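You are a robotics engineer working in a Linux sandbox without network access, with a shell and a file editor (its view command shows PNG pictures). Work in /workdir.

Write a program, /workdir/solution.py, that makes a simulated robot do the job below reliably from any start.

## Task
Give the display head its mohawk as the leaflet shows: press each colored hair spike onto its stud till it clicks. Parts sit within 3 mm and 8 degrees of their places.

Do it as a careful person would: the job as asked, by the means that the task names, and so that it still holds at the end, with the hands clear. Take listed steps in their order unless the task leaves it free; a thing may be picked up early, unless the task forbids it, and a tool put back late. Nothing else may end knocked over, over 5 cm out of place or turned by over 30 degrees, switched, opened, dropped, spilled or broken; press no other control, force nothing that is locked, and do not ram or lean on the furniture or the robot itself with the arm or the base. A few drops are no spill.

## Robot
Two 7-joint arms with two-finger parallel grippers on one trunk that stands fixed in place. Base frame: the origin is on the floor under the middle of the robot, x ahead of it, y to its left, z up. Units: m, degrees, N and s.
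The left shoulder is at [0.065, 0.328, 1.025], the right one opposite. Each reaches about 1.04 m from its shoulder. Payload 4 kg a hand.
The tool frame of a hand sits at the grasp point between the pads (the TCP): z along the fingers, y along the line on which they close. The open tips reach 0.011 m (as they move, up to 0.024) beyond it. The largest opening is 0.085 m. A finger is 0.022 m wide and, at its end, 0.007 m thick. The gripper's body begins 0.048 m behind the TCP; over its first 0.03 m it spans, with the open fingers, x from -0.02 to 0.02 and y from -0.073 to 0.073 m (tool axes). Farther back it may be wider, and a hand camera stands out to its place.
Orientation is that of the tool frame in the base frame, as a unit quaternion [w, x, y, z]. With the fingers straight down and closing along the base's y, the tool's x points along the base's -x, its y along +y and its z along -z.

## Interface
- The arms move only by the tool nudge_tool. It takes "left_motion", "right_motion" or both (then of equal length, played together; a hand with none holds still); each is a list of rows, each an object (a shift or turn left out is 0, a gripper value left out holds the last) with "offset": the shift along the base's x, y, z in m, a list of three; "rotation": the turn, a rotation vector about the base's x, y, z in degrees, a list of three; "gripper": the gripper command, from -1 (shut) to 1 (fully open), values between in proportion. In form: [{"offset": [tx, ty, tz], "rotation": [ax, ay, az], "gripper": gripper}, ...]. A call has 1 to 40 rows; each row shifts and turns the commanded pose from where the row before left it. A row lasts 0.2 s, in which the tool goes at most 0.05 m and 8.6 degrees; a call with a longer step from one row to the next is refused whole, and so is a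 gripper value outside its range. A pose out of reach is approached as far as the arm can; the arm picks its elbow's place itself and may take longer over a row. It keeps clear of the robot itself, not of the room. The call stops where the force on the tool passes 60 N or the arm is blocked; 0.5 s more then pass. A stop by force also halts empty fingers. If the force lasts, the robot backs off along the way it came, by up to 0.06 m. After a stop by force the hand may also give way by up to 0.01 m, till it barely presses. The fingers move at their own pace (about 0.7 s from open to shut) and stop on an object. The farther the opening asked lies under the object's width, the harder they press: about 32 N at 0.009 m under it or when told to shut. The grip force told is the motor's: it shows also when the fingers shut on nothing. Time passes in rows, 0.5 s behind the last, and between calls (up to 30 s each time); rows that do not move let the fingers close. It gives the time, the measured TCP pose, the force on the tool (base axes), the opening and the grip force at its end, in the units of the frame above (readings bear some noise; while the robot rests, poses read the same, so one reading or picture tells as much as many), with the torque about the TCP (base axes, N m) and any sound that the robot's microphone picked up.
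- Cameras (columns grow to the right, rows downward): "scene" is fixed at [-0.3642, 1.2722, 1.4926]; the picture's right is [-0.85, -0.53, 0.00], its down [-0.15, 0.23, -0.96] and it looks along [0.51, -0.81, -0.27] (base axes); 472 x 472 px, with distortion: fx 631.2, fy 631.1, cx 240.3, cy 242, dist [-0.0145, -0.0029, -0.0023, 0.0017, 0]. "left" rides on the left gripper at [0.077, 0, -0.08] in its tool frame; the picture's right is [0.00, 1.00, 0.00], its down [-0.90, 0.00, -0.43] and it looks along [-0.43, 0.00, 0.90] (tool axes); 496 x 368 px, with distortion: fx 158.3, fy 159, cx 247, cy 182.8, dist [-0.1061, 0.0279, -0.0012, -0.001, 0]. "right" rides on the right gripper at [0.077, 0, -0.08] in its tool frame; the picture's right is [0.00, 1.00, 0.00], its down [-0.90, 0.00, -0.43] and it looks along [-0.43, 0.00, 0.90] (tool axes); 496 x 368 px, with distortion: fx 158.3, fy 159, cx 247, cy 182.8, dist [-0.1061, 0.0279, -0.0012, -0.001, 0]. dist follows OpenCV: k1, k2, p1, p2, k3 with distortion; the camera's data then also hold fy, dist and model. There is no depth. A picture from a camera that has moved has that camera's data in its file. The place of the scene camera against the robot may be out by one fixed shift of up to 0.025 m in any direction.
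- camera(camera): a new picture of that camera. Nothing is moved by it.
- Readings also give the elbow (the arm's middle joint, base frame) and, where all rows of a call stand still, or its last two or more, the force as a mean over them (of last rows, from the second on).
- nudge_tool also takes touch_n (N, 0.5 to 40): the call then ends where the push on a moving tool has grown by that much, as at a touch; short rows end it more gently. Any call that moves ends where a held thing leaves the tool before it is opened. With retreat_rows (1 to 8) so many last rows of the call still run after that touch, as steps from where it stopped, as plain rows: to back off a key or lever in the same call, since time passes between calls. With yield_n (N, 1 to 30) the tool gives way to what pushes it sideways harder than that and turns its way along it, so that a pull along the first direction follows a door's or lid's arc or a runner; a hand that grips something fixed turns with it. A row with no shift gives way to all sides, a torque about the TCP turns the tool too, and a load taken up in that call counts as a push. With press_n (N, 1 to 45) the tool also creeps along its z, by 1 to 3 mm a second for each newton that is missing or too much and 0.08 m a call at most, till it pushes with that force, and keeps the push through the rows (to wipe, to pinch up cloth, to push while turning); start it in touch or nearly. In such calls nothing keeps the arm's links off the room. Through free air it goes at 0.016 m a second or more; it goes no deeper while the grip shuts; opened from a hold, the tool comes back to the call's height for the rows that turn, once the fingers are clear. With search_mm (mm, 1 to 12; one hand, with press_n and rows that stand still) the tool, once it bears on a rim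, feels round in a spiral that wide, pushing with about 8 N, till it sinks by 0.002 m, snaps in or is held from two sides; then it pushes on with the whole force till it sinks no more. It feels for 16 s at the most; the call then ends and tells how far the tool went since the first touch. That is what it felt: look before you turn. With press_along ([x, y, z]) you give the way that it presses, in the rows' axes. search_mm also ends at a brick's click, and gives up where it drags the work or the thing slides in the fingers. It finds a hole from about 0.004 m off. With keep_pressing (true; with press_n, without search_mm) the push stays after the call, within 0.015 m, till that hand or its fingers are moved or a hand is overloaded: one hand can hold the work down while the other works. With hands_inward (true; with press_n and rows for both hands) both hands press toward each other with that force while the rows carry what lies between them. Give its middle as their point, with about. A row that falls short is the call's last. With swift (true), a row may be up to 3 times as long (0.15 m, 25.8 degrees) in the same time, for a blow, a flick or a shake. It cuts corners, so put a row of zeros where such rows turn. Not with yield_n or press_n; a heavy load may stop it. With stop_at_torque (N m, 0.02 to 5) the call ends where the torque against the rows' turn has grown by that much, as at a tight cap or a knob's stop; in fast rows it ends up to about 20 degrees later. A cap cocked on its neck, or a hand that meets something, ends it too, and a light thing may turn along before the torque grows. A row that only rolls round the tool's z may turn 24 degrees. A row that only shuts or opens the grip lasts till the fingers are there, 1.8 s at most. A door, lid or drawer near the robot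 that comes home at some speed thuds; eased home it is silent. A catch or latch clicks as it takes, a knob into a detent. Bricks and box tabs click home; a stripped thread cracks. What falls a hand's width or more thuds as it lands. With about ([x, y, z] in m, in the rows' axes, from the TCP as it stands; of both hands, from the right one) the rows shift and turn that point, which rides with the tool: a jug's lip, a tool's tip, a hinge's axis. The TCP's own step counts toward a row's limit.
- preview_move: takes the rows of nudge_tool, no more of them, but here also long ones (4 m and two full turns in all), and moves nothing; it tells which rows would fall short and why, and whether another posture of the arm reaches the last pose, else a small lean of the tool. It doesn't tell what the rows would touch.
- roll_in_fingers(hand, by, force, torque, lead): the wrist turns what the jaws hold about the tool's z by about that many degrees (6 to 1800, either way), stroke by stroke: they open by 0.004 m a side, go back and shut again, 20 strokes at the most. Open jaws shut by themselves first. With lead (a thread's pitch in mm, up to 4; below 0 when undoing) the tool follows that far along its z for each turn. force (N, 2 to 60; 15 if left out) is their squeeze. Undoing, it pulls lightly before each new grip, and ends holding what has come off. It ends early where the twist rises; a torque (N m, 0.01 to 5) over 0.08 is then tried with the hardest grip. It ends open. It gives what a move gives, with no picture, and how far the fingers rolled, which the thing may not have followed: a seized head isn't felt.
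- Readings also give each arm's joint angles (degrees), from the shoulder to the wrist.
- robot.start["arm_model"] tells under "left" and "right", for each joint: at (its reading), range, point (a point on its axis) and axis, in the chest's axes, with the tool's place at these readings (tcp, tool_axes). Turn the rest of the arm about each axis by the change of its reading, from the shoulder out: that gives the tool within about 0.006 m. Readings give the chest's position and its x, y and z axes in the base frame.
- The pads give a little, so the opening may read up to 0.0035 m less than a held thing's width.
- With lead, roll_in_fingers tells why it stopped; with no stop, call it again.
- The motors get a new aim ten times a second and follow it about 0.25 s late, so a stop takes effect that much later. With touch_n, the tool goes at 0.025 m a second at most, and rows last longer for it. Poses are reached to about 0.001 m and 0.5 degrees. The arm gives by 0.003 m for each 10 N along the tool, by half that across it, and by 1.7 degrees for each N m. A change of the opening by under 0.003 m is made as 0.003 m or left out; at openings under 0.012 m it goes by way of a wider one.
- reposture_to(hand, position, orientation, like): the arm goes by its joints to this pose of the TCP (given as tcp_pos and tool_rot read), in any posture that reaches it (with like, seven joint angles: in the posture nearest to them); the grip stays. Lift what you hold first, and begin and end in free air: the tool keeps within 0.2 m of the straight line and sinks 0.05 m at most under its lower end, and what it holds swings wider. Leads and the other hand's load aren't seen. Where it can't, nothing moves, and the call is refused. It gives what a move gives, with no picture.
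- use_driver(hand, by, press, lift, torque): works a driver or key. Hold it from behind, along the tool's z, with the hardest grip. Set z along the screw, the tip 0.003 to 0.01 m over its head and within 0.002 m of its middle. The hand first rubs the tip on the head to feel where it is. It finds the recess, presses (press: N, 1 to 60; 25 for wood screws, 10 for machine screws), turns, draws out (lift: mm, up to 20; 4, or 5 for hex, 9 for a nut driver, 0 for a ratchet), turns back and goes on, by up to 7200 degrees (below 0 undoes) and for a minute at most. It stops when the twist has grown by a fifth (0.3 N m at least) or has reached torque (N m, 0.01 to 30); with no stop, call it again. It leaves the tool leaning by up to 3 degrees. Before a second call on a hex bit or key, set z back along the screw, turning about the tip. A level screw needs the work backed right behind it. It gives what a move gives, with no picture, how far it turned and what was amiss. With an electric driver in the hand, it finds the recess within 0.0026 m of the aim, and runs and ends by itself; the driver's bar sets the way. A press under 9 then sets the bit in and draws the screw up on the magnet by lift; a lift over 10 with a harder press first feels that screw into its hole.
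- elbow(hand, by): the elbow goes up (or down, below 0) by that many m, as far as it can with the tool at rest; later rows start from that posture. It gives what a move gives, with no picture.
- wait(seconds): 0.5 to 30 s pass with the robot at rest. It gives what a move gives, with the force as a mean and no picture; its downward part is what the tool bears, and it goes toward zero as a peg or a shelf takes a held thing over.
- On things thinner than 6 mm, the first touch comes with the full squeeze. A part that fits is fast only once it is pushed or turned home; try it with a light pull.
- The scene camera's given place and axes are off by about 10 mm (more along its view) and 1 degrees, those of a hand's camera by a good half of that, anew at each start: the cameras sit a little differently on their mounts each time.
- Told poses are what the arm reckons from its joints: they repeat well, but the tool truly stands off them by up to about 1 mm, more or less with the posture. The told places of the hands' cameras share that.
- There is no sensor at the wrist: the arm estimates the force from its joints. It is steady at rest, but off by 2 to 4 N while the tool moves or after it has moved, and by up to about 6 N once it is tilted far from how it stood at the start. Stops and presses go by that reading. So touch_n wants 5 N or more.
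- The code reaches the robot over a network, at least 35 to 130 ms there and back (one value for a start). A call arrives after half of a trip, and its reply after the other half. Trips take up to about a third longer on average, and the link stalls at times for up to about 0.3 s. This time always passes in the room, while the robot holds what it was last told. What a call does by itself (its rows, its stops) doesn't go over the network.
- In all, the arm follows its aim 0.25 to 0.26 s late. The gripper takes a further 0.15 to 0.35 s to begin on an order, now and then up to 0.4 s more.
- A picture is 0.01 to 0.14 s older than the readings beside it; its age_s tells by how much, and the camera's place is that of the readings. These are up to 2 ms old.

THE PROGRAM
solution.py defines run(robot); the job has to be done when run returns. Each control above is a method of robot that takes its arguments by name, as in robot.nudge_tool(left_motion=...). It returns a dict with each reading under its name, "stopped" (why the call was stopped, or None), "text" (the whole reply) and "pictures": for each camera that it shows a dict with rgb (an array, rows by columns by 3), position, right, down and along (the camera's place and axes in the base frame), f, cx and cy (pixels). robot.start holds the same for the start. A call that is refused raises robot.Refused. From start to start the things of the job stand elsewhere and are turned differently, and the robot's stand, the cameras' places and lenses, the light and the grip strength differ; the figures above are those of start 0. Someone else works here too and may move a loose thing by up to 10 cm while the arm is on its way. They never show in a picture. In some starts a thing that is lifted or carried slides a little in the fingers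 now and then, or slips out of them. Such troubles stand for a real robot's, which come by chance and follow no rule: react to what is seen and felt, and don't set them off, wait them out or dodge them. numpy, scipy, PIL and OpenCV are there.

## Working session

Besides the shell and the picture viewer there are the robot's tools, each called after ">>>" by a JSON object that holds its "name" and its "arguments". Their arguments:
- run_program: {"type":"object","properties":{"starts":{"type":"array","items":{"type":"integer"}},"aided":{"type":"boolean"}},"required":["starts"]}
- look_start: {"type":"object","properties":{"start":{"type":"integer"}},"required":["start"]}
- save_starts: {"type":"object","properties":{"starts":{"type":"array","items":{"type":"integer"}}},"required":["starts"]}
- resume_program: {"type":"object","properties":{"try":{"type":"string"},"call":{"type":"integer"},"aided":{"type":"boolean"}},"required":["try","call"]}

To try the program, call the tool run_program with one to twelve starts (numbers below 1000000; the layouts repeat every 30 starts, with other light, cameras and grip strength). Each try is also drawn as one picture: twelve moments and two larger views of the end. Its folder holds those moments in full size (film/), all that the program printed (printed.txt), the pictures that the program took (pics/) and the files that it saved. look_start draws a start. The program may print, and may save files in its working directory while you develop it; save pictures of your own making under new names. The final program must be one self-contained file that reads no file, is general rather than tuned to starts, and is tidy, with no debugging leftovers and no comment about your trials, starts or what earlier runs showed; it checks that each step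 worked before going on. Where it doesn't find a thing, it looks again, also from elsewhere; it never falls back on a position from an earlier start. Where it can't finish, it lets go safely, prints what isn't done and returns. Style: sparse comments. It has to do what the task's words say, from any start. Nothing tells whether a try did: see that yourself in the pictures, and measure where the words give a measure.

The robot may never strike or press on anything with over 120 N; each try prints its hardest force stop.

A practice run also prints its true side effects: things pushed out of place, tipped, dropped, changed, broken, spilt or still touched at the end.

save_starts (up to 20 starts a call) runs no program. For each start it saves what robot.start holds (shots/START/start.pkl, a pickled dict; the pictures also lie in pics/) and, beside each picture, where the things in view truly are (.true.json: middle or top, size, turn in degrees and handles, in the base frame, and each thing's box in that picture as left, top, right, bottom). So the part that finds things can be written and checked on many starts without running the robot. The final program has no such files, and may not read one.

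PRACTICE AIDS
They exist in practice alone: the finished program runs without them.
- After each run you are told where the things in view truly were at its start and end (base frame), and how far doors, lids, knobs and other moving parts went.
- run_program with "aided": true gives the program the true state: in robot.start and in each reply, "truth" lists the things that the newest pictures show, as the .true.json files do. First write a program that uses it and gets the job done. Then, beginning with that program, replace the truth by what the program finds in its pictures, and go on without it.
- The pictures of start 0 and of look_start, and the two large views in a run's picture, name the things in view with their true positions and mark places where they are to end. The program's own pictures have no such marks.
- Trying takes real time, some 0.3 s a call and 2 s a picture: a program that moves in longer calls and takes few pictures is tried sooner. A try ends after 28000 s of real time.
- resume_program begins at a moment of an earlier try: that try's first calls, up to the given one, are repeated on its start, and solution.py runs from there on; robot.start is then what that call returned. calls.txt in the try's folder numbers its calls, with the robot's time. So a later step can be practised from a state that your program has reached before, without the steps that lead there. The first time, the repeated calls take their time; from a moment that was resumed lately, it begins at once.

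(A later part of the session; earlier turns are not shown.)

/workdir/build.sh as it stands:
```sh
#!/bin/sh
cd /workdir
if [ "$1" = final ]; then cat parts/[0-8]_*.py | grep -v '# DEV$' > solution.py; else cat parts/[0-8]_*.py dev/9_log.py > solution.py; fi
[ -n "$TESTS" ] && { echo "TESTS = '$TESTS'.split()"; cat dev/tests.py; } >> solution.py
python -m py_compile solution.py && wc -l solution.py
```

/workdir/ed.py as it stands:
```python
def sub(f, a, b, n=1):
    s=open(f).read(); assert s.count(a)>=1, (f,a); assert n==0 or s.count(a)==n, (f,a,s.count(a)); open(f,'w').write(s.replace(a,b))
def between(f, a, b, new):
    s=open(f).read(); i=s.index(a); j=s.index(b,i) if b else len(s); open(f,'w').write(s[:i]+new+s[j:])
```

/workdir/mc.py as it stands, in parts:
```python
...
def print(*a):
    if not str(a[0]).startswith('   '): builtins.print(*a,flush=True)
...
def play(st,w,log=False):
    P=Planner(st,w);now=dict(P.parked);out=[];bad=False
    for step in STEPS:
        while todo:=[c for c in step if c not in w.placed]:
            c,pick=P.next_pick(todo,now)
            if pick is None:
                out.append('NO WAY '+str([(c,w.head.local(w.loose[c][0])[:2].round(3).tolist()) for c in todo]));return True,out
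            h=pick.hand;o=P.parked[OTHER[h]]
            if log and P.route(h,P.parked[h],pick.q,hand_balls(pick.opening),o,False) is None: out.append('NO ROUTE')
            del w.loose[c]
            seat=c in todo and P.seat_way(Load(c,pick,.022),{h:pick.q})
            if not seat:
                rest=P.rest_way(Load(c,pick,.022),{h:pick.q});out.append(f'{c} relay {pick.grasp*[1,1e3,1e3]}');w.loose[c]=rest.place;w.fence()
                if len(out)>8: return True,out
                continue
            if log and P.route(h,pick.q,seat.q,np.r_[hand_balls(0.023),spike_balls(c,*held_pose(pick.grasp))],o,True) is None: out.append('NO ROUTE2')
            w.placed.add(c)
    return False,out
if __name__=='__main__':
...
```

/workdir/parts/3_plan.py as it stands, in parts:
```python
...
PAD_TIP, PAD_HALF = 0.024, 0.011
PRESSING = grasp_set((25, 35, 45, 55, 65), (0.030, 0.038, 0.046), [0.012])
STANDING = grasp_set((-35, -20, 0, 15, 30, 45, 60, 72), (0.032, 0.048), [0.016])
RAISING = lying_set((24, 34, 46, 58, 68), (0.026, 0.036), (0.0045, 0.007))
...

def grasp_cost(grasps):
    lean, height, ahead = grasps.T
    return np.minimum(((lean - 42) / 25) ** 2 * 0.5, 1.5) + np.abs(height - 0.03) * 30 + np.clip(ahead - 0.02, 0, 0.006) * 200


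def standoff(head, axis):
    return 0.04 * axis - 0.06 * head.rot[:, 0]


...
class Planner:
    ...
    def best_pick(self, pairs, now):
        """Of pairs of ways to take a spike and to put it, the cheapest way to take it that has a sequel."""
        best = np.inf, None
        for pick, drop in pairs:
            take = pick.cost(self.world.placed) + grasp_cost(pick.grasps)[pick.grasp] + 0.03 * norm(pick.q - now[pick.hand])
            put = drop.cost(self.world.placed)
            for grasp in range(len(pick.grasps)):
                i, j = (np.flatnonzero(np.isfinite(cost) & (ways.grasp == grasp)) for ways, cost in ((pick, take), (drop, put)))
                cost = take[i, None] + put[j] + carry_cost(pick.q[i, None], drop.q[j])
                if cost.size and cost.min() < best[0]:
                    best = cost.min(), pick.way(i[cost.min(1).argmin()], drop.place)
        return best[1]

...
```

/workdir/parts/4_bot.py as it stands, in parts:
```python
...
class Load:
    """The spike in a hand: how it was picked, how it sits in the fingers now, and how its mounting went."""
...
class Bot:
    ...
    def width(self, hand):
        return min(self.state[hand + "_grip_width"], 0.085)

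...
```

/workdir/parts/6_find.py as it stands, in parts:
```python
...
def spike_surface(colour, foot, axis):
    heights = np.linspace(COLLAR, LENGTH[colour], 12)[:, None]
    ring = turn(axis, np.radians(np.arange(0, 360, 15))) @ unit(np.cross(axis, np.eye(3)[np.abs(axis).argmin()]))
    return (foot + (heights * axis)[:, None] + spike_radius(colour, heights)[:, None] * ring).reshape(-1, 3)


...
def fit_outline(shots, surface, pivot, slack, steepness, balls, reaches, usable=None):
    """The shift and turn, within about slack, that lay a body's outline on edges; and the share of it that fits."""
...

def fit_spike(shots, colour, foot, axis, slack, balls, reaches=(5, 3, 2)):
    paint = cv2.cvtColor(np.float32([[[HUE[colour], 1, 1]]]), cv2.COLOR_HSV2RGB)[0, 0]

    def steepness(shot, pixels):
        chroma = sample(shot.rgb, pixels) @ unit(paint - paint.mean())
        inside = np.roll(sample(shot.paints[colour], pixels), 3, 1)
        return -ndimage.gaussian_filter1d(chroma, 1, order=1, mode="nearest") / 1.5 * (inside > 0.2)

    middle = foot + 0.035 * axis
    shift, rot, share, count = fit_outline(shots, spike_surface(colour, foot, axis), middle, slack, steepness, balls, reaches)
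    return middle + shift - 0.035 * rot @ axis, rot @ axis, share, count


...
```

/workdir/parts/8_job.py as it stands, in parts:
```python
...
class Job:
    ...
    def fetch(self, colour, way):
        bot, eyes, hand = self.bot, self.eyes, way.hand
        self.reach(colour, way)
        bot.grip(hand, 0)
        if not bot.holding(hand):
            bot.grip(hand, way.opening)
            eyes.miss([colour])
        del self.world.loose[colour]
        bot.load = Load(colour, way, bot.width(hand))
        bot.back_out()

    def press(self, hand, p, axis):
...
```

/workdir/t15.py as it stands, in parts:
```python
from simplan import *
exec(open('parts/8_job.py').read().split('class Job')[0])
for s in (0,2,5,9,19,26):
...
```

```bash
cd /workdir; grep -v "press pos" runs/018_start10/debug.txt | cut -c1-190 | head -60; tail -1 runs/018_start10/debug.txt; echo; grep -v "press pos\|cap \[\|relaxed\|down pos" runs/018_start11/debug.txt | cut -c1-190 | head -64; tail -1 runs/018_start11/debug.txt
```

```text
   calibrated left 1993 [ 2.  -1.1  5.2  7.1 -4.2  3. ]
   calibrated right 1207 [ 2.9  2.9  1.6 -7.8  3.9 -5.4]
   order ('purple', 'green', 'red') [0.72, 0.85, 0.67]
218.2 fetch purple right [55. 30. 12.] [-0.8 -0.6 -0. ] 0.04 [ 23.  61.  29.  65. -97.  50. 102.]
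Setback test: tip purple
   refine [-1.5  0.1 -0. ] 1.0 37 1.0
   refine [-1.3  0.2 -0. ] 0.98 88 1.0
   refine [-1.1  0.  -0. ] 0.9 166 1.0
Setback: the purple spike slid in the fingers
257.1 set_down purple right [55.  60.5 12. ] [-1.  -0.2 -0. ] 0.04 [  50.   62.   58.   79. -113.   34.   77.]
   T in hand [-1.6  0.8  1.1] tilt 0 0.1
   in hand [-2.3  0.5  1.6] 0.89 0.0157
       269.9 nudge_tool ["stopped in row 15 (right hand): the force on the tool changed by as much as was asked; the commanded pose now lies on the row's line, as far along as the tool got"]
   touched down [ 0.3 -0.3  1.7] [ 0.8 -4.4  1.4]
   order ('purple', 'green', 'red') [1.21, 0.86, 0.67]
   T MOVED purple hair spike [  -1.    0. -108.] 0 302.3 inspect
302.3 fetch purple left [45. 30. 12.] [-1.  -0.2 -0. ] 0.04 [ 43.  71.  26.  31.  17.  58. -68.]
   refine [ 0.6 -1.7 -0. ] 1.0 34 1.0
   refine [ 0.6 -1.7 -0. ] 1.0 80 1.0
   refine [ 0.4 -1.7 -0. ] 0.9 146 0.94
328.8 mount purple left [45. 30. 12.] [-0.2 -0.6  0.8] 0.028 [  12.   25.    0.   86.   -3.   59. -107.]
   T in hand [-2.1  0.2  3.1] tilt 52 51.1
   cap [ 0. -0. -0.] 0.96 53
   in hand [-0.3  1.1 -0.5] 0.52 0.022
   T in hand [-2.9 -0.4  3.7] tilt 52 51.1
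   in hand [-1.   0.8  1. ] 0.81 0.022
   cap [ 0.1 -0.4 -0. ] 0.84 38
      down pos [ 0.7 -0.   5.9] F [-5.4 -0.3 16.1] 22.0
       360.7 nudge_tool ['the left tool went since the first touch: [0.0043, 0.0066, 0.0016]']
      search pos [ 6.5  2.3 11.1] F [-1.8  3.4  9. ] 22.0
       363.1 nudge_tool ['heard: snap']
      relaxed pos [ 6.6  4.5 10. ] F [-2.4  6.8  9.2] 22.0
   order ('green', 'red') [0.83, 0.67]
   T MOVED display head [0. 7. 0.] 0 380.9 inspect
380.9 fetch green left [35. 30. 12.] [-0.8 -0.5 -0. ] 0.04 [  35.   31.    0.  108.   52.   45. -117.]
Setback test: wall green
   refine [ 0.7 -1.2 -0. ] 0.68 34 0.67
   refine [ 0.6 -1.3 -0. ] 0.65 82 0.53
   refine [ 0.4 -0.7 -0. ] 0.68 155 0.97
Setback test: no such way
       404.5 nudge_tool ['heard: thud']
       405.6 wait ['heard: thud']
Setback: let go
   T MOVED green hair spike [-260.  -55. -771.] 96 413.8 search
Setback: not in sight: green
Setback: not in sight: green
Setback: not in sight: green
Setback: not in sight: green
Setback: not in sight: green
Not done: green, red, yellow, blue, pink, orange
time 961.9 real 1233 cpu 73
time 961.9 real 1233 cpu 73

   T MOVED display head [ 47. -49.   0.] 0 58.8 survey
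   calibrated left 1199 [  4.8   0.7  -7.1 -13.9   4.7   3.6]
   calibrated right 1363 [  4.5   3.3   5.2  -7.5  -3.  -14.3]
   order ('purple', 'green', 'red') [0.56, 0.72, 0.47]
208.2 fetch purple right [45. 30. 12.] [-0.3 -0.9 -0. ] 0.04 [-27.  47.   0.  83. -55.  60. 119.]
Setback test: tip purple
   refine [-0.7  0.6 -0. ] 1.0 34 0.99
   refine [-0.4  0.7 -0. ] 1.0 81 1.0
   refine [-0.6  0.8 -0. ] 0.99 148 1.0
Setback: the purple spike slid in the fingers
248.2 set_down purple right [45.  68.2 12. ] [-0.8 -0.6 -0. ] 0.04 [  5.  38.  41. 106. -89.  56. 117.]
   T in hand [ 1.4 -1.4  0.3] tilt 1 0.3
   in hand [0.3 0.1 0.7] 0.93 0.0128
       261.6 nudge_tool ["stopped in row 15 (right hand): the force on the tool changed by as much as was asked; the commanded pose now lies on the row's line, as far along as the tool got"]
   touched down [-1.   0.3 -1. ] [-2.1  0.7  1.7]
   order ('purple', 'green', 'red') [0.97, 0.72, 0.47]
   T MOVED purple hair spike [  -2.   -1. -111.] 0 292.2 inspect
292.2 fetch purple right [45. 30. 12.] [-0.8 -0.6 -0. ] 0.04 [  3.  41.  38. 108. -95.  55. 124.]
   refine [-1.  -0.2 -0. ] 1.0 34 1.0
   refine [-0.9 -0.2 -0. ] 1.0 81 1.0
   refine [-1.  -0.1 -0. ] 0.96 148 1.0
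327.3 mount purple right [45. 30. 12.] [-0.5 -0.5  0.7] 0.028 [49. 41. 36. 70. -3. 63. 37.]
   T in hand [ 0.3 -1.1  0.3] tilt 51 50.9
   in hand [ 0.3  0.3 -0.1] 0.96 0.0229
   T in hand [ 0.9 -0.6  0.3] tilt 51 51.1
   in hand [ 0.5  0.5 -0.5] 0.89 0.0229
       349.0 nudge_tool ['heard: snap']
   order ('green', 'red') [0.72, 0.47]
373.2 fetch green right [45. 30. 12.] [-0.9  0.3 -0. ] 0.04 [ 59.  61.  28.  56.  23.  59. -90.]
Setback test: wall green
   refine [-2.3 -1.4 -0. ] 1.0 35 1.0
   refine [-2.6 -1.3 -0. ] 1.0 83 1.0
   refine [-2.5 -1.3 -0. ] 0.96 153 1.0
Setback: let go
   T MOVED green hair spike [  -9. -174.  -31.] 96 428.7 search
   order ('green', 'red') [10.15, 0.47]
509.2 fetch red right [35. 30. 12.] [ 0.3  0.9 -0. ] 0.04 [  29.   45.   35.   88.    6.   72. -123.]
   refine [-0.  -0.3 -0. ] 1.0 34 1.0
   refine [-0.1 -0.2 -0. ] 0.99 82 1.0
   refine [-0.3  0.1 -0. ] 0.99 156 1.0
530.5 mount red right [35. 30. 12.] [-1.   0.2 -0.1] 0.028 [ 34.  29.   0.  84.  45.  64. -70.]
   T in hand [-0.  -0.9 -0.3] tilt 17 17.0
   in hand [-0.3  0.2  0.7] 0.92 0.0229
   T in hand [-0.3 -0.9 -0.6] tilt 17 17.0
   in hand [0.2 0.5 0.1] 0.92 0.0229
       546.7 nudge_tool ['heard: snap']
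   order ('green',) [10.82]
584.4 fetch yellow left [45. 32. 16.] [-0.3  0.9 -0. ] 0.04 [ 14.  51.  -0.  73. -57.  52. 103.]
   refine [-3.   0.4 -0. ] 1.0 33 1.0
   refine [-3.1  0.6 -0. ] 1.0 79 1.0
   refine [-3.2  0.4  0. ] 1.0 150 1.0
616.6 set_down yellow left [45. 32. 16.] [-0.3  0.9  0. ] 0.04 [  6.  49.   0.  77. -56.  56. 110.]
   T in hand [-0.3 -0.2  0.3] tilt 0 0.0
   in hand [-0.2  0.7  0.5] 0.98 0.0221
       627.3 nudge_tool ["stopped in row 14 (left hand): the force on the tool changed by as much as was asked; the commanded pose now lies on the row's line, as far along as the tool got"]
   touched down [-0.5 -0.7  0.1] [-0.5  1.4  0.5]
   order ('green',) [10.8]
   T MOVED yellow hair spike [   1.    0. -110.] 0 651.2 inspect
651.2 shove green left [ 80.  -29.3  23.9] [-0.   0.5  0.9] 0 [  8.  70. -54.  45.  31.  54. 151.]
   refine [-1.6  0.8  0.1] 0.94 102 1.0
   refine [-0.7  1.6  1.9] 0.98 235 1.0
   refine [-0.8  1.8  2. ] 0.92 447 1.0
   T MOVED green hair spike [-99.   8.   0.] 96 717.5 search
   order ('green',) [10.79]
time 1177.2 real 1605 cpu 109
```

```bash
cd /workdir && python - <<'EOF'
from ed import *
f='parts/3_plan.py'
sub(f, "(0.030, 0.038, 0.046), [0.012])", "(0.024, 0.031, 0.038, 0.046), [0.012])")
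sub(f, "(0.032, 0.048), [0.016])", "(0.024, 0.034, 0.048), [0.016])")
between(f, "def grasp_cost", "def standoff", '''def grasp_cost(grasps):
    """Best is a moderate lean, with the pads deep on the spike's thick part."""
    lean, height, ahead = grasps.T
    return np.minimum(((lean - 42) / 35) ** 2, 1.5) + 45 * np.abs(height - 0.024) + 200 * np.clip(ahead - 0.02, 0, 0.006)


''')
sub(f, """                i, j = (np.flatnonzero(np.isfinite(cost) & (ways.grasp == grasp)) for ways, cost in ((pick, take), (drop, put)))
""", """                i = np.flatnonzero(np.isfinite(take) & (pick.grasp == grasp))
                j = np.flatnonzero(np.isfinite(put) & (drop.grasp == grasp))
""")
f='parts/6_find.py'
sub(f, """    middle = foot + 0.035 * axis
    shift, rot, share, count = fit_outline(shots, spike_surface(colour, foot, axis), middle, slack, steepness, balls, reaches)
""", """    middle, surface = foot + 0.035 * axis, spike_surface(colour, foot, axis)
    shift, rot, share, count = fit_outline(shots, surface, middle, slack, steepness, balls, (5, 3, 2))
""")
sub(f, "slack, balls, reaches=(5, 3, 2)):", "slack, balls):")
f='parts/8_job.py'
sub(f, "        bot.load = Load(colour, way, bot.width(hand))\n", "        bot.load = Load(colour, way, bot.width(hand))\n        print('   shut', bot.width(hand))  # DEV\n")
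EOF
./build.sh; python lint.py;  export OMP_NUM_THREADS=1; sed -i 's/            w.placed.add(c)$/            w.placed.add(c);G.append("%s%d\/%d"%(c[0],*pick.grasp[:2]*[1,1e3]))/; s/P=Planner(st,w);now=dict(P.parked);out=\[\];bad=False/P=Planner(st,w);now=dict(P.parked);out=[];G=[]/; s/    return False,out$/    return False,out," ".join(G)/' mc.py; (timeout 570 python mc.py none "range(0,12,2)" r > tmp/mc_a.txt 2>&1 &) ; timeout 570 python mc.py none "range(1,12,2)" r > tmp/mc_b.txt 2>&1; sleep 8; cat tmp/mc_a.txt tmp/mc_b.txt
```

```text
1654 solution.py
undefined set()
unused {'INFO', '__getattr__', '_'}
long [(1610, 155), (1624, 178), (1625, 214), (1631, 195), (1632, 130), (1633, 130)]
0 0 leaf 0.200 False [] r45/24 g35/24 p35/31 o45/24 p55/31 b35/31 y25/46 40
2 0 leaf 0.118 False [] r45/24 p45/24 g35/46 o45/24 p45/24 b35/31 y55/46 40
4 0 leaf 0.201 False [] r45/24 p45/24 g25/31 o45/24 y45/46 b35/24 p25/31 41
6 0 leaf 0.188 False [] p35/31 g45/24 r35/24 y45/24 b35/24 p35/24 o25/38 38
8 0 leaf 0.196 False [] p55/24 g35/24 r55/24 y45/46 o55/24 b45/31 p25/31 40
10 0 leaf 0.239 False [] p55/24 g35/24 r55/24 o45/24 p55/24 b35/31 y65/46 39
1 0 leaf 0.131 False [] r45/24 p45/24 g25/31 o45/24 y55/46 b35/24 p25/31 42
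3 0 leaf 0.155 False [] r45/24 p55/24 g25/38 o45/24 p45/31 b45/31 y65/46 37
5 0 leaf 0.165 False [] r45/31 p45/24 g25/31 y55/24 b35/24 p35/24 o35/31 39
7 0 leaf 0.148 False [] r45/24 p55/24 g25/31 o45/24 p45/31 b35/31 y25/46 38
9 0 leaf 0.174 False [] r45/24 p45/24 g25/31 o45/24 p45/31 b35/31 y65/46 35
11 0 leaf 0.136 False [] p45/24 g45/31 r35/24 y45/31 o45/24 b35/24 p25/31 41
```

>>> {"name": "run_program", "arguments": {"starts": [13,14,15,16,17,18,20,21,22,23], "aided": true}}

```text
start 13: the program ran to its end; ended at 746 s after 398 calls; force stops 0; side effects: none; picture: runs/019_start13/film.png
truly, at the start (base frame, m): display head middle [0.66, 0.079, 0.849], turned -79.0 degrees; purple hair spike middle [0.667, -0.074, 0.775], turned -71.0 degrees; green hair spike middle [0.61, 0.289, 0.781], turned -95.0 degrees; red hair spike middle [0.606, -0.157, 0.786], turned -85.0 degrees; yellow hair spike middle [0.756, 0.202, 0.788], turned -58.0 degrees; blue hair spike middle [0.655, 0.247, 0.786], turned -69.0 degrees; pink hair spike middle [0.707, -0.108, 0.781], turned -80.0 degrees; orange hair spike middle [0.681, 0.34, 0.775], turned -50.0 degrees; filter cap middle [0.569, 0.545, 0.901], turned -79.0 degrees
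truly, at the end (base frame, m): display head middle [0.66, 0.079, 0.849], turned -79.0 degrees; purple hair spike middle [0.641, 0.178, 0.95], turned -157.0 degrees; green hair spike middle [0.646, 0.153, 0.98], turned -120.0 degrees; red hair spike middle [0.652, 0.119, 1.002], turned -43.0 degrees; yellow hair spike middle [0.66, 0.079, 1.011], turned -68.0 degrees; blue hair spike middle [0.668, 0.039, 1.002], turned -37.0 degrees; pink hair spike middle [0.675, 0.005, 0.98], turned -153.0 degrees; orange hair spike middle [0.68, -0.02, 0.95], turned -17.0 degrees; filter cap middle [0.569, 0.545, 0.901], turned -79.0 degrees; cordless hairdryer middle [0.629, 0.557, 0.825], turned -79.0 degrees; scrap tray middle [0.563, 0.722, 0.754], turned -79.0 degrees
Done.

start 14: the program ran to its end; ended at 877 s after 437 calls; force stops 0; side effects: none; picture: runs/019_start14/film.png
truly, at the start (base frame, m): display head middle [0.654, -0.047, 0.849], turned -89.0 degrees; purple hair spike middle [0.703, -0.199, 0.775], turned -103.0 degrees; green hair spike middle [0.616, 0.185, 0.781], turned -92.0 degrees; red hair spike middle [0.526, -0.216, 0.786], turned -93.0 degrees; yellow hair spike middle [0.668, 0.099, 0.788], turned -103.0 degrees; blue hair spike middle [0.559, 0.106, 0.786], turned -104.0 degrees; pink hair spike middle [0.632, -0.255, 0.781], turned -117.0 degrees; orange hair spike middle [0.679, 0.153, 0.775], turned -73.0 degrees
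truly, at the end (base frame, m): display head middle [0.654, -0.047, 0.849], turned -89.0 degrees; purple hair spike middle [0.653, 0.053, 0.95], turned -154.0 degrees; green hair spike middle [0.653, 0.028, 0.98], turned -93.0 degrees; red hair spike middle [0.654, -0.006, 1.002], turned -92.0 degrees; yellow hair spike middle [0.654, -0.047, 1.011], turned -15.0 degrees; blue hair spike middle [0.655, -0.089, 1.002], turned -64.0 degrees; pink hair spike middle [0.655, -0.123, 0.98], turned -122.0 degrees; orange hair spike middle [0.655, -0.148, 0.95], turned -52.0 degrees; filter cap middle [0.65, 0.428, 0.901], turned -89.0 degrees; cordless hairdryer middle [0.711, 0.428, 0.825], turned -89.0 degrees
Done.

start 15: the program ran to its end; ended at 776 s after 394 calls; force stops 0; side effects: none; picture: runs/019_start15/film.png
truly, at the start (base frame, m): display head middle [0.644, -0.2, 0.849], turned -103.0 degrees; purple hair spike middle [0.574, -0.368, 0.775], turned -121.0 degrees; green hair spike middle [0.586, 0.032, 0.781], turned -108.0 degrees; red hair spike middle [0.467, -0.363, 0.786], turned -111.0 degrees; yellow hair spike middle [0.706, -0.059, 0.788], turned -101.0 degrees; blue hair spike middle [0.624, -0.012, 0.786], turned -100.0 degrees; pink hair spike middle [0.507, -0.221, 0.781], turned -113.0 degrees; orange hair spike middle [0.728, -0.008, 0.775], turned -98.0 degrees
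truly, at the end (base frame, m): display head middle [0.644, -0.2, 0.849], turned -103.0 degrees; purple hair spike middle [0.667, -0.102, 0.95], turned -174.0 degrees; green hair spike middle [0.662, -0.126, 0.98], turned -12.0 degrees; red hair spike middle [0.654, -0.16, 1.002], turned -131.0 degrees; yellow hair spike middle [0.644, -0.2, 1.011], turned -71.0 degrees; blue hair spike middle [0.634, -0.244, 1.003], turned -150.0 degrees; pink hair spike middle [0.627, -0.274, 0.98], turned -103.0 degrees; orange hair spike middle [0.621, -0.298, 0.95], turned -151.0 degrees
Done.

start 16: the program ran to its end; ended at 1804 s after 873 calls; force stops 0; side effects: none; picture: runs/019_start16/film.png
truly, at the start (base frame, m): display head middle [0.652, -0.023, 0.849], turned -88.0 degrees; purple hair spike middle [0.714, -0.188, 0.775], turned -111.0 degrees; green hair spike middle [0.546, 0.126, 0.781], turned -84.0 degrees; red hair spike middle [0.691, -0.253, 0.786], turned -126.0 degrees; yellow hair spike middle [0.761, 0.074, 0.788], turned -106.0 degrees; blue hair spike middle [0.609, 0.114, 0.786], turned -103.0 degrees; pink hair spike middle [0.586, -0.196, 0.781], turned -75.0 degrees; orange hair spike middle [0.631, 0.175, 0.775], turned -126.0 degrees
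truly, at the end (base frame, m): display head middle [0.559, -0.015, 0.849], turned -85.0 degrees; purple hair spike middle [0.549, 0.086, 0.95], turned 174.0 degrees; green hair spike middle [0.552, 0.061, 0.98], turned -61.0 degrees; red hair spike middle [0.555, 0.026, 1.002], turned -76.0 degrees; yellow hair spike middle [0.559, -0.015, 1.011], turned -157.0 degrees; blue hair spike middle [0.563, -0.056, 1.002], turned -72.0 degrees; pink hair spike middle [0.566, -0.09, 0.98], turned -90.0 degrees; orange hair spike middle [0.204, -0.093, 0.057], turned 69.0 degrees; filter cap middle [0.637, 0.452, 0.901], turned -88.0 degrees; cordless hairdryer middle [0.698, 0.454, 0.825], turned -88.0 degrees
Setback: the purple spike slipped out
Setback: the purple spike slipped out
Setback: not where expected: purple
Setback: the orange spike slipped out
Setback: the orange spike slipped out
Setback: not where expected: orange
Setback: not where expected: orange
Setback: not where expected: orange
Setback: not where expected: orange
Setback: not where expected: orange
Not done: orange

start 17: the program ran to its end; ended at 796 s after 408 calls; force stops 0; side effects: none; picture: runs/019_start17/film.png
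truly, at the start (base frame, m): display head middle [0.638, -0.112, 0.849], turned -95.0 degrees; purple hair spike middle [0.565, -0.3, 0.775], turned -80.0 degrees; green hair spike middle [0.574, 0.053, 0.781], turned -89.0 degrees; red hair spike middle [0.681, -0.359, 0.786], turned -133.0 degrees; yellow hair spike middle [0.671, 0.041, 0.788], turned -85.0 degrees; blue hair spike middle [0.507, -0.045, 0.786], turned -103.0 degrees; pink hair spike middle [0.63, -0.301, 0.781], turned -95.0 degrees; orange hair spike middle [0.656, 0.114, 0.775], turned -64.0 degrees
truly, at the end (base frame, m): display head middle [0.638, -0.112, 0.849], turned -95.0 degrees; purple hair spike middle [0.648, -0.012, 0.95], turned -8.0 degrees; green hair spike middle [0.645, -0.037, 0.98], turned 9.0 degrees; red hair spike middle [0.642, -0.072, 1.002], turned -103.0 degrees; yellow hair spike middle [0.638, -0.112, 1.011], turned 6.0 degrees; blue hair spike middle [0.635, -0.153, 1.002], turned -71.0 degrees; pink hair spike middle [0.631, -0.188, 0.98], turned -82.0 degrees; orange hair spike middle [0.629, -0.213, 0.95], turned -148.0 degrees; filter cap middle [0.682, 0.36, 0.901], turned -95.0 degrees
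Setback: the head is not quite where expected
Done.

start 18: the program ran to its end; ended at 805 s after 402 calls; force stops 0; side effects: none; picture: runs/019_start18/film.png
truly, at the start (base frame, m): display head middle [0.656, -0.035, 0.849], turned -88.0 degrees; purple hair spike middle [0.674, -0.193, 0.775], turned -90.0 degrees; green hair spike middle [0.628, 0.21, 0.781], turned -126.0 degrees; red hair spike middle [0.542, -0.168, 0.786], turned -101.0 degrees; yellow hair spike middle [0.721, 0.124, 0.788], turned -91.0 degrees; blue hair spike middle [0.542, 0.123, 0.786], turned -70.0 degrees; pink hair spike middle [0.592, -0.232, 0.781], turned -76.0 degrees; orange hair spike middle [0.608, 0.152, 0.775], turned -106.0 degrees; filter cap middle [0.643, 0.44, 0.901], turned -88.0 degrees; cracked fan middle [0.677, 0.281, 0.75], turned -88.0 degrees
truly, at the end (base frame, m): display head middle [0.712, -0.046, 0.849], turned -88.0 degrees; purple hair spike middle [0.709, 0.055, 0.95], turned -141.0 degrees; green hair spike middle [0.71, 0.03, 0.98], turned -132.0 degrees; red hair spike middle [0.711, -0.005, 1.002], turned -71.0 degrees; yellow hair spike middle [0.712, -0.046, 1.011], turned 1.0 degrees; blue hair spike middle [0.714, -0.087, 1.002], turned -79.0 degrees; pink hair spike middle [0.715, -0.122, 0.98], turned -73.0 degrees; orange hair spike middle [0.716, -0.147, 0.95], turned -156.0 degrees; filter cap middle [0.643, 0.44, 0.901], turned -88.0 degrees; cordless hairdryer middle [0.704, 0.442, 0.825], turned -88.0 degrees
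Done.

start 20: the program ran to its end; ended at 777 s after 385 calls; force stops 0; side effects: none; picture: runs/019_start20/film.png
truly, at the start (base frame, m): display head middle [0.651, -0.178, 0.849], turned -101.0 degrees; purple hair spike middle [0.581, -0.351, 0.775], turned -115.0 degrees; green hair spike middle [0.696, 0.034, 0.781], turned -82.0 degrees; red hair spike middle [0.534, -0.36, 0.786], turned -94.0 degrees; yellow hair spike middle [0.807, -0.042, 0.788], turned -128.0 degrees; blue hair spike middle [0.747, -0.028, 0.786], turned -135.0 degrees; pink hair spike middle [0.511, -0.211, 0.781], turned -83.0 degrees; orange hair spike middle [0.669, -0.04, 0.775], turned -62.0 degrees; filter cap middle [0.741, 0.288, 0.901], turned -101.0 degrees
truly, at the end (base frame, m): display head middle [0.651, -0.178, 0.849], turned -101.0 degrees; purple hair spike middle [0.671, -0.079, 0.95], turned -158.0 degrees; green hair spike middle [0.666, -0.104, 0.98], turned -79.0 degrees; red hair spike middle [0.659, -0.138, 1.002], turned -76.0 degrees; yellow hair spike middle [0.651, -0.178, 1.011], turned -87.0 degrees; blue hair spike middle [0.644, -0.218, 1.002], turned -147.0 degrees; pink hair spike middle [0.637, -0.252, 0.98], turned -115.0 degrees; orange hair spike middle [0.632, -0.277, 0.95], turned -118.0 degrees
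Done.

start 21: the program ran to its end; ended at 847 s after 423 calls; force stops 0; side effects: none; picture: runs/019_start21/film.png
truly, at the start (base frame, m): display head middle [0.644, -0.077, 0.849], turned -93.0 degrees; green hair spike middle [0.756, 0.122, 0.781], turned -97.0 degrees; red hair spike middle [0.507, -0.19, 0.786], turned -72.0 degrees; yellow hair spike middle [0.744, 0.075, 0.788], turned -112.0 degrees; blue hair spike middle [0.545, 0.076, 0.786], turned -114.0 degrees; pink hair spike middle [0.646, -0.224, 0.781], turned -61.0 degrees; orange hair spike middle [0.59, 0.159, 0.775], turned -122.0 degrees
truly, at the end (base frame, m): display head middle [0.644, -0.077, 0.849], turned -93.0 degrees; purple hair spike middle [0.649, 0.024, 0.95], turned -174.0 degrees; green hair spike middle [0.648, -0.001, 0.98], turned -132.0 degrees; red hair spike middle [0.646, -0.036, 1.002], turned -92.0 degrees; yellow hair spike middle [0.644, -0.077, 1.011], turned -32.0 degrees; blue hair spike middle [0.641, -0.118, 1.002], turned -82.0 degrees; pink hair spike middle [0.639, -0.152, 0.98], turned -57.0 degrees; orange hair spike middle [0.638, -0.177, 0.95], turned 142.0 degrees; filter cap middle [0.672, 0.398, 0.901], turned -93.0 degrees; cordless hairdryer middle [0.733, 0.394, 0.825], turned -93.0 degrees
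Done.

start 22: the program ran to its end; ended at 872 s after 477 calls; force stops 0; side effects: none; picture: runs/019_start22/film.png
truly, at the start (base frame, m): display head middle [0.657, -0.011, 0.849], turned -87.0 degrees; purple hair spike middle [0.644, -0.155, 0.775], turned -59.0 degrees; green hair spike middle [0.609, 0.233, 0.781], turned -109.0 degrees; red hair spike middle [0.755, -0.214, 0.786], turned -83.0 degrees; yellow hair spike middle [0.731, 0.161, 0.788], turned -62.0 degrees; blue hair spike middle [0.543, 0.022, 0.786], turned -105.0 degrees; pink hair spike middle [0.554, -0.102, 0.781], turned -73.0 degrees; orange hair spike middle [0.657, 0.128, 0.775], turned -119.0 degrees; filter cap middle [0.636, 0.463, 0.901], turned -87.0 degrees; cordless hairdryer middle [0.697, 0.466, 0.825], turned -87.0 degrees; cracked fan middle [0.673, 0.305, 0.75], turned -87.0 degrees
truly, at the end (base frame, m): display head middle [0.657, -0.011, 0.849], turned -87.0 degrees; purple hair spike middle [0.653, 0.089, 0.95], turned -105.0 degrees; green hair spike middle [0.654, 0.064, 0.98], turned -100.0 degrees; red hair spike middle [0.655, 0.03, 1.002], turned -52.0 degrees; yellow hair spike middle [0.657, -0.011, 1.011], turned 8.0 degrees; blue hair spike middle [0.659, -0.053, 1.002], turned -29.0 degrees; pink hair spike middle [0.661, -0.087, 0.98], turned -59.0 degrees; orange hair spike middle [0.662, -0.112, 0.95], turned -122.0 degrees; filter cap middle [0.636, 0.463, 0.901], turned -87.0 degrees; cordless hairdryer middle [0.697, 0.466, 0.825], turned -87.0 degrees
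Done.

start 23: the program ran to its end; ended at 811 s after 416 calls; force stops 0; side effects: none; picture: runs/019_start23/film.png
truly, at the start (base frame, m): display head middle [0.662, 0.088, 0.849], turned -80.0 degrees; purple hair spike middle [0.684, -0.047, 0.775], turned -106.0 degrees; green hair spike middle [0.618, 0.326, 0.781], turned -52.0 degrees; red hair spike middle [0.791, -0.113, 0.786], turned -91.0 degrees; yellow hair spike middle [0.687, 0.26, 0.788], turned -105.0 degrees; blue hair spike middle [0.578, 0.212, 0.786], turned -94.0 degrees; pink hair spike middle [0.58, -0.074, 0.781], turned -61.0 degrees; orange hair spike middle [0.689, 0.333, 0.775], turned -70.0 degrees; filter cap middle [0.577, 0.556, 0.901], turned -80.0 degrees; cordless hairdryer middle [0.637, 0.567, 0.825], turned -80.0 degrees; cracked fan middle [0.634, 0.404, 0.75], turned -80.0 degrees
truly, at the end (base frame, m): display head middle [0.662, 0.088, 0.849], turned -80.0 degrees; purple hair spike middle [0.643, 0.187, 0.95], turned -147.0 degrees; green hair spike middle [0.648, 0.163, 0.98], turned 2.0 degrees; red hair spike middle [0.654, 0.129, 1.002], turned -59.0 degrees; yellow hair spike middle [0.662, 0.088, 1.011], turned -116.0 degrees; blue hair spike middle [0.669, 0.048, 1.002], turned -74.0 degrees; pink hair spike middle [0.675, 0.014, 0.98], turned -82.0 degrees; orange hair spike middle [0.68, -0.011, 0.95], turned -49.0 degrees; filter cap middle [0.577, 0.556, 0.901], turned -80.0 degrees; cordless hairdryer middle [0.637, 0.567, 0.825], turned -80.0 degrees; scrap tray middle [0.574, 0.733, 0.754], turned -80.0 degrees
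Done.
```

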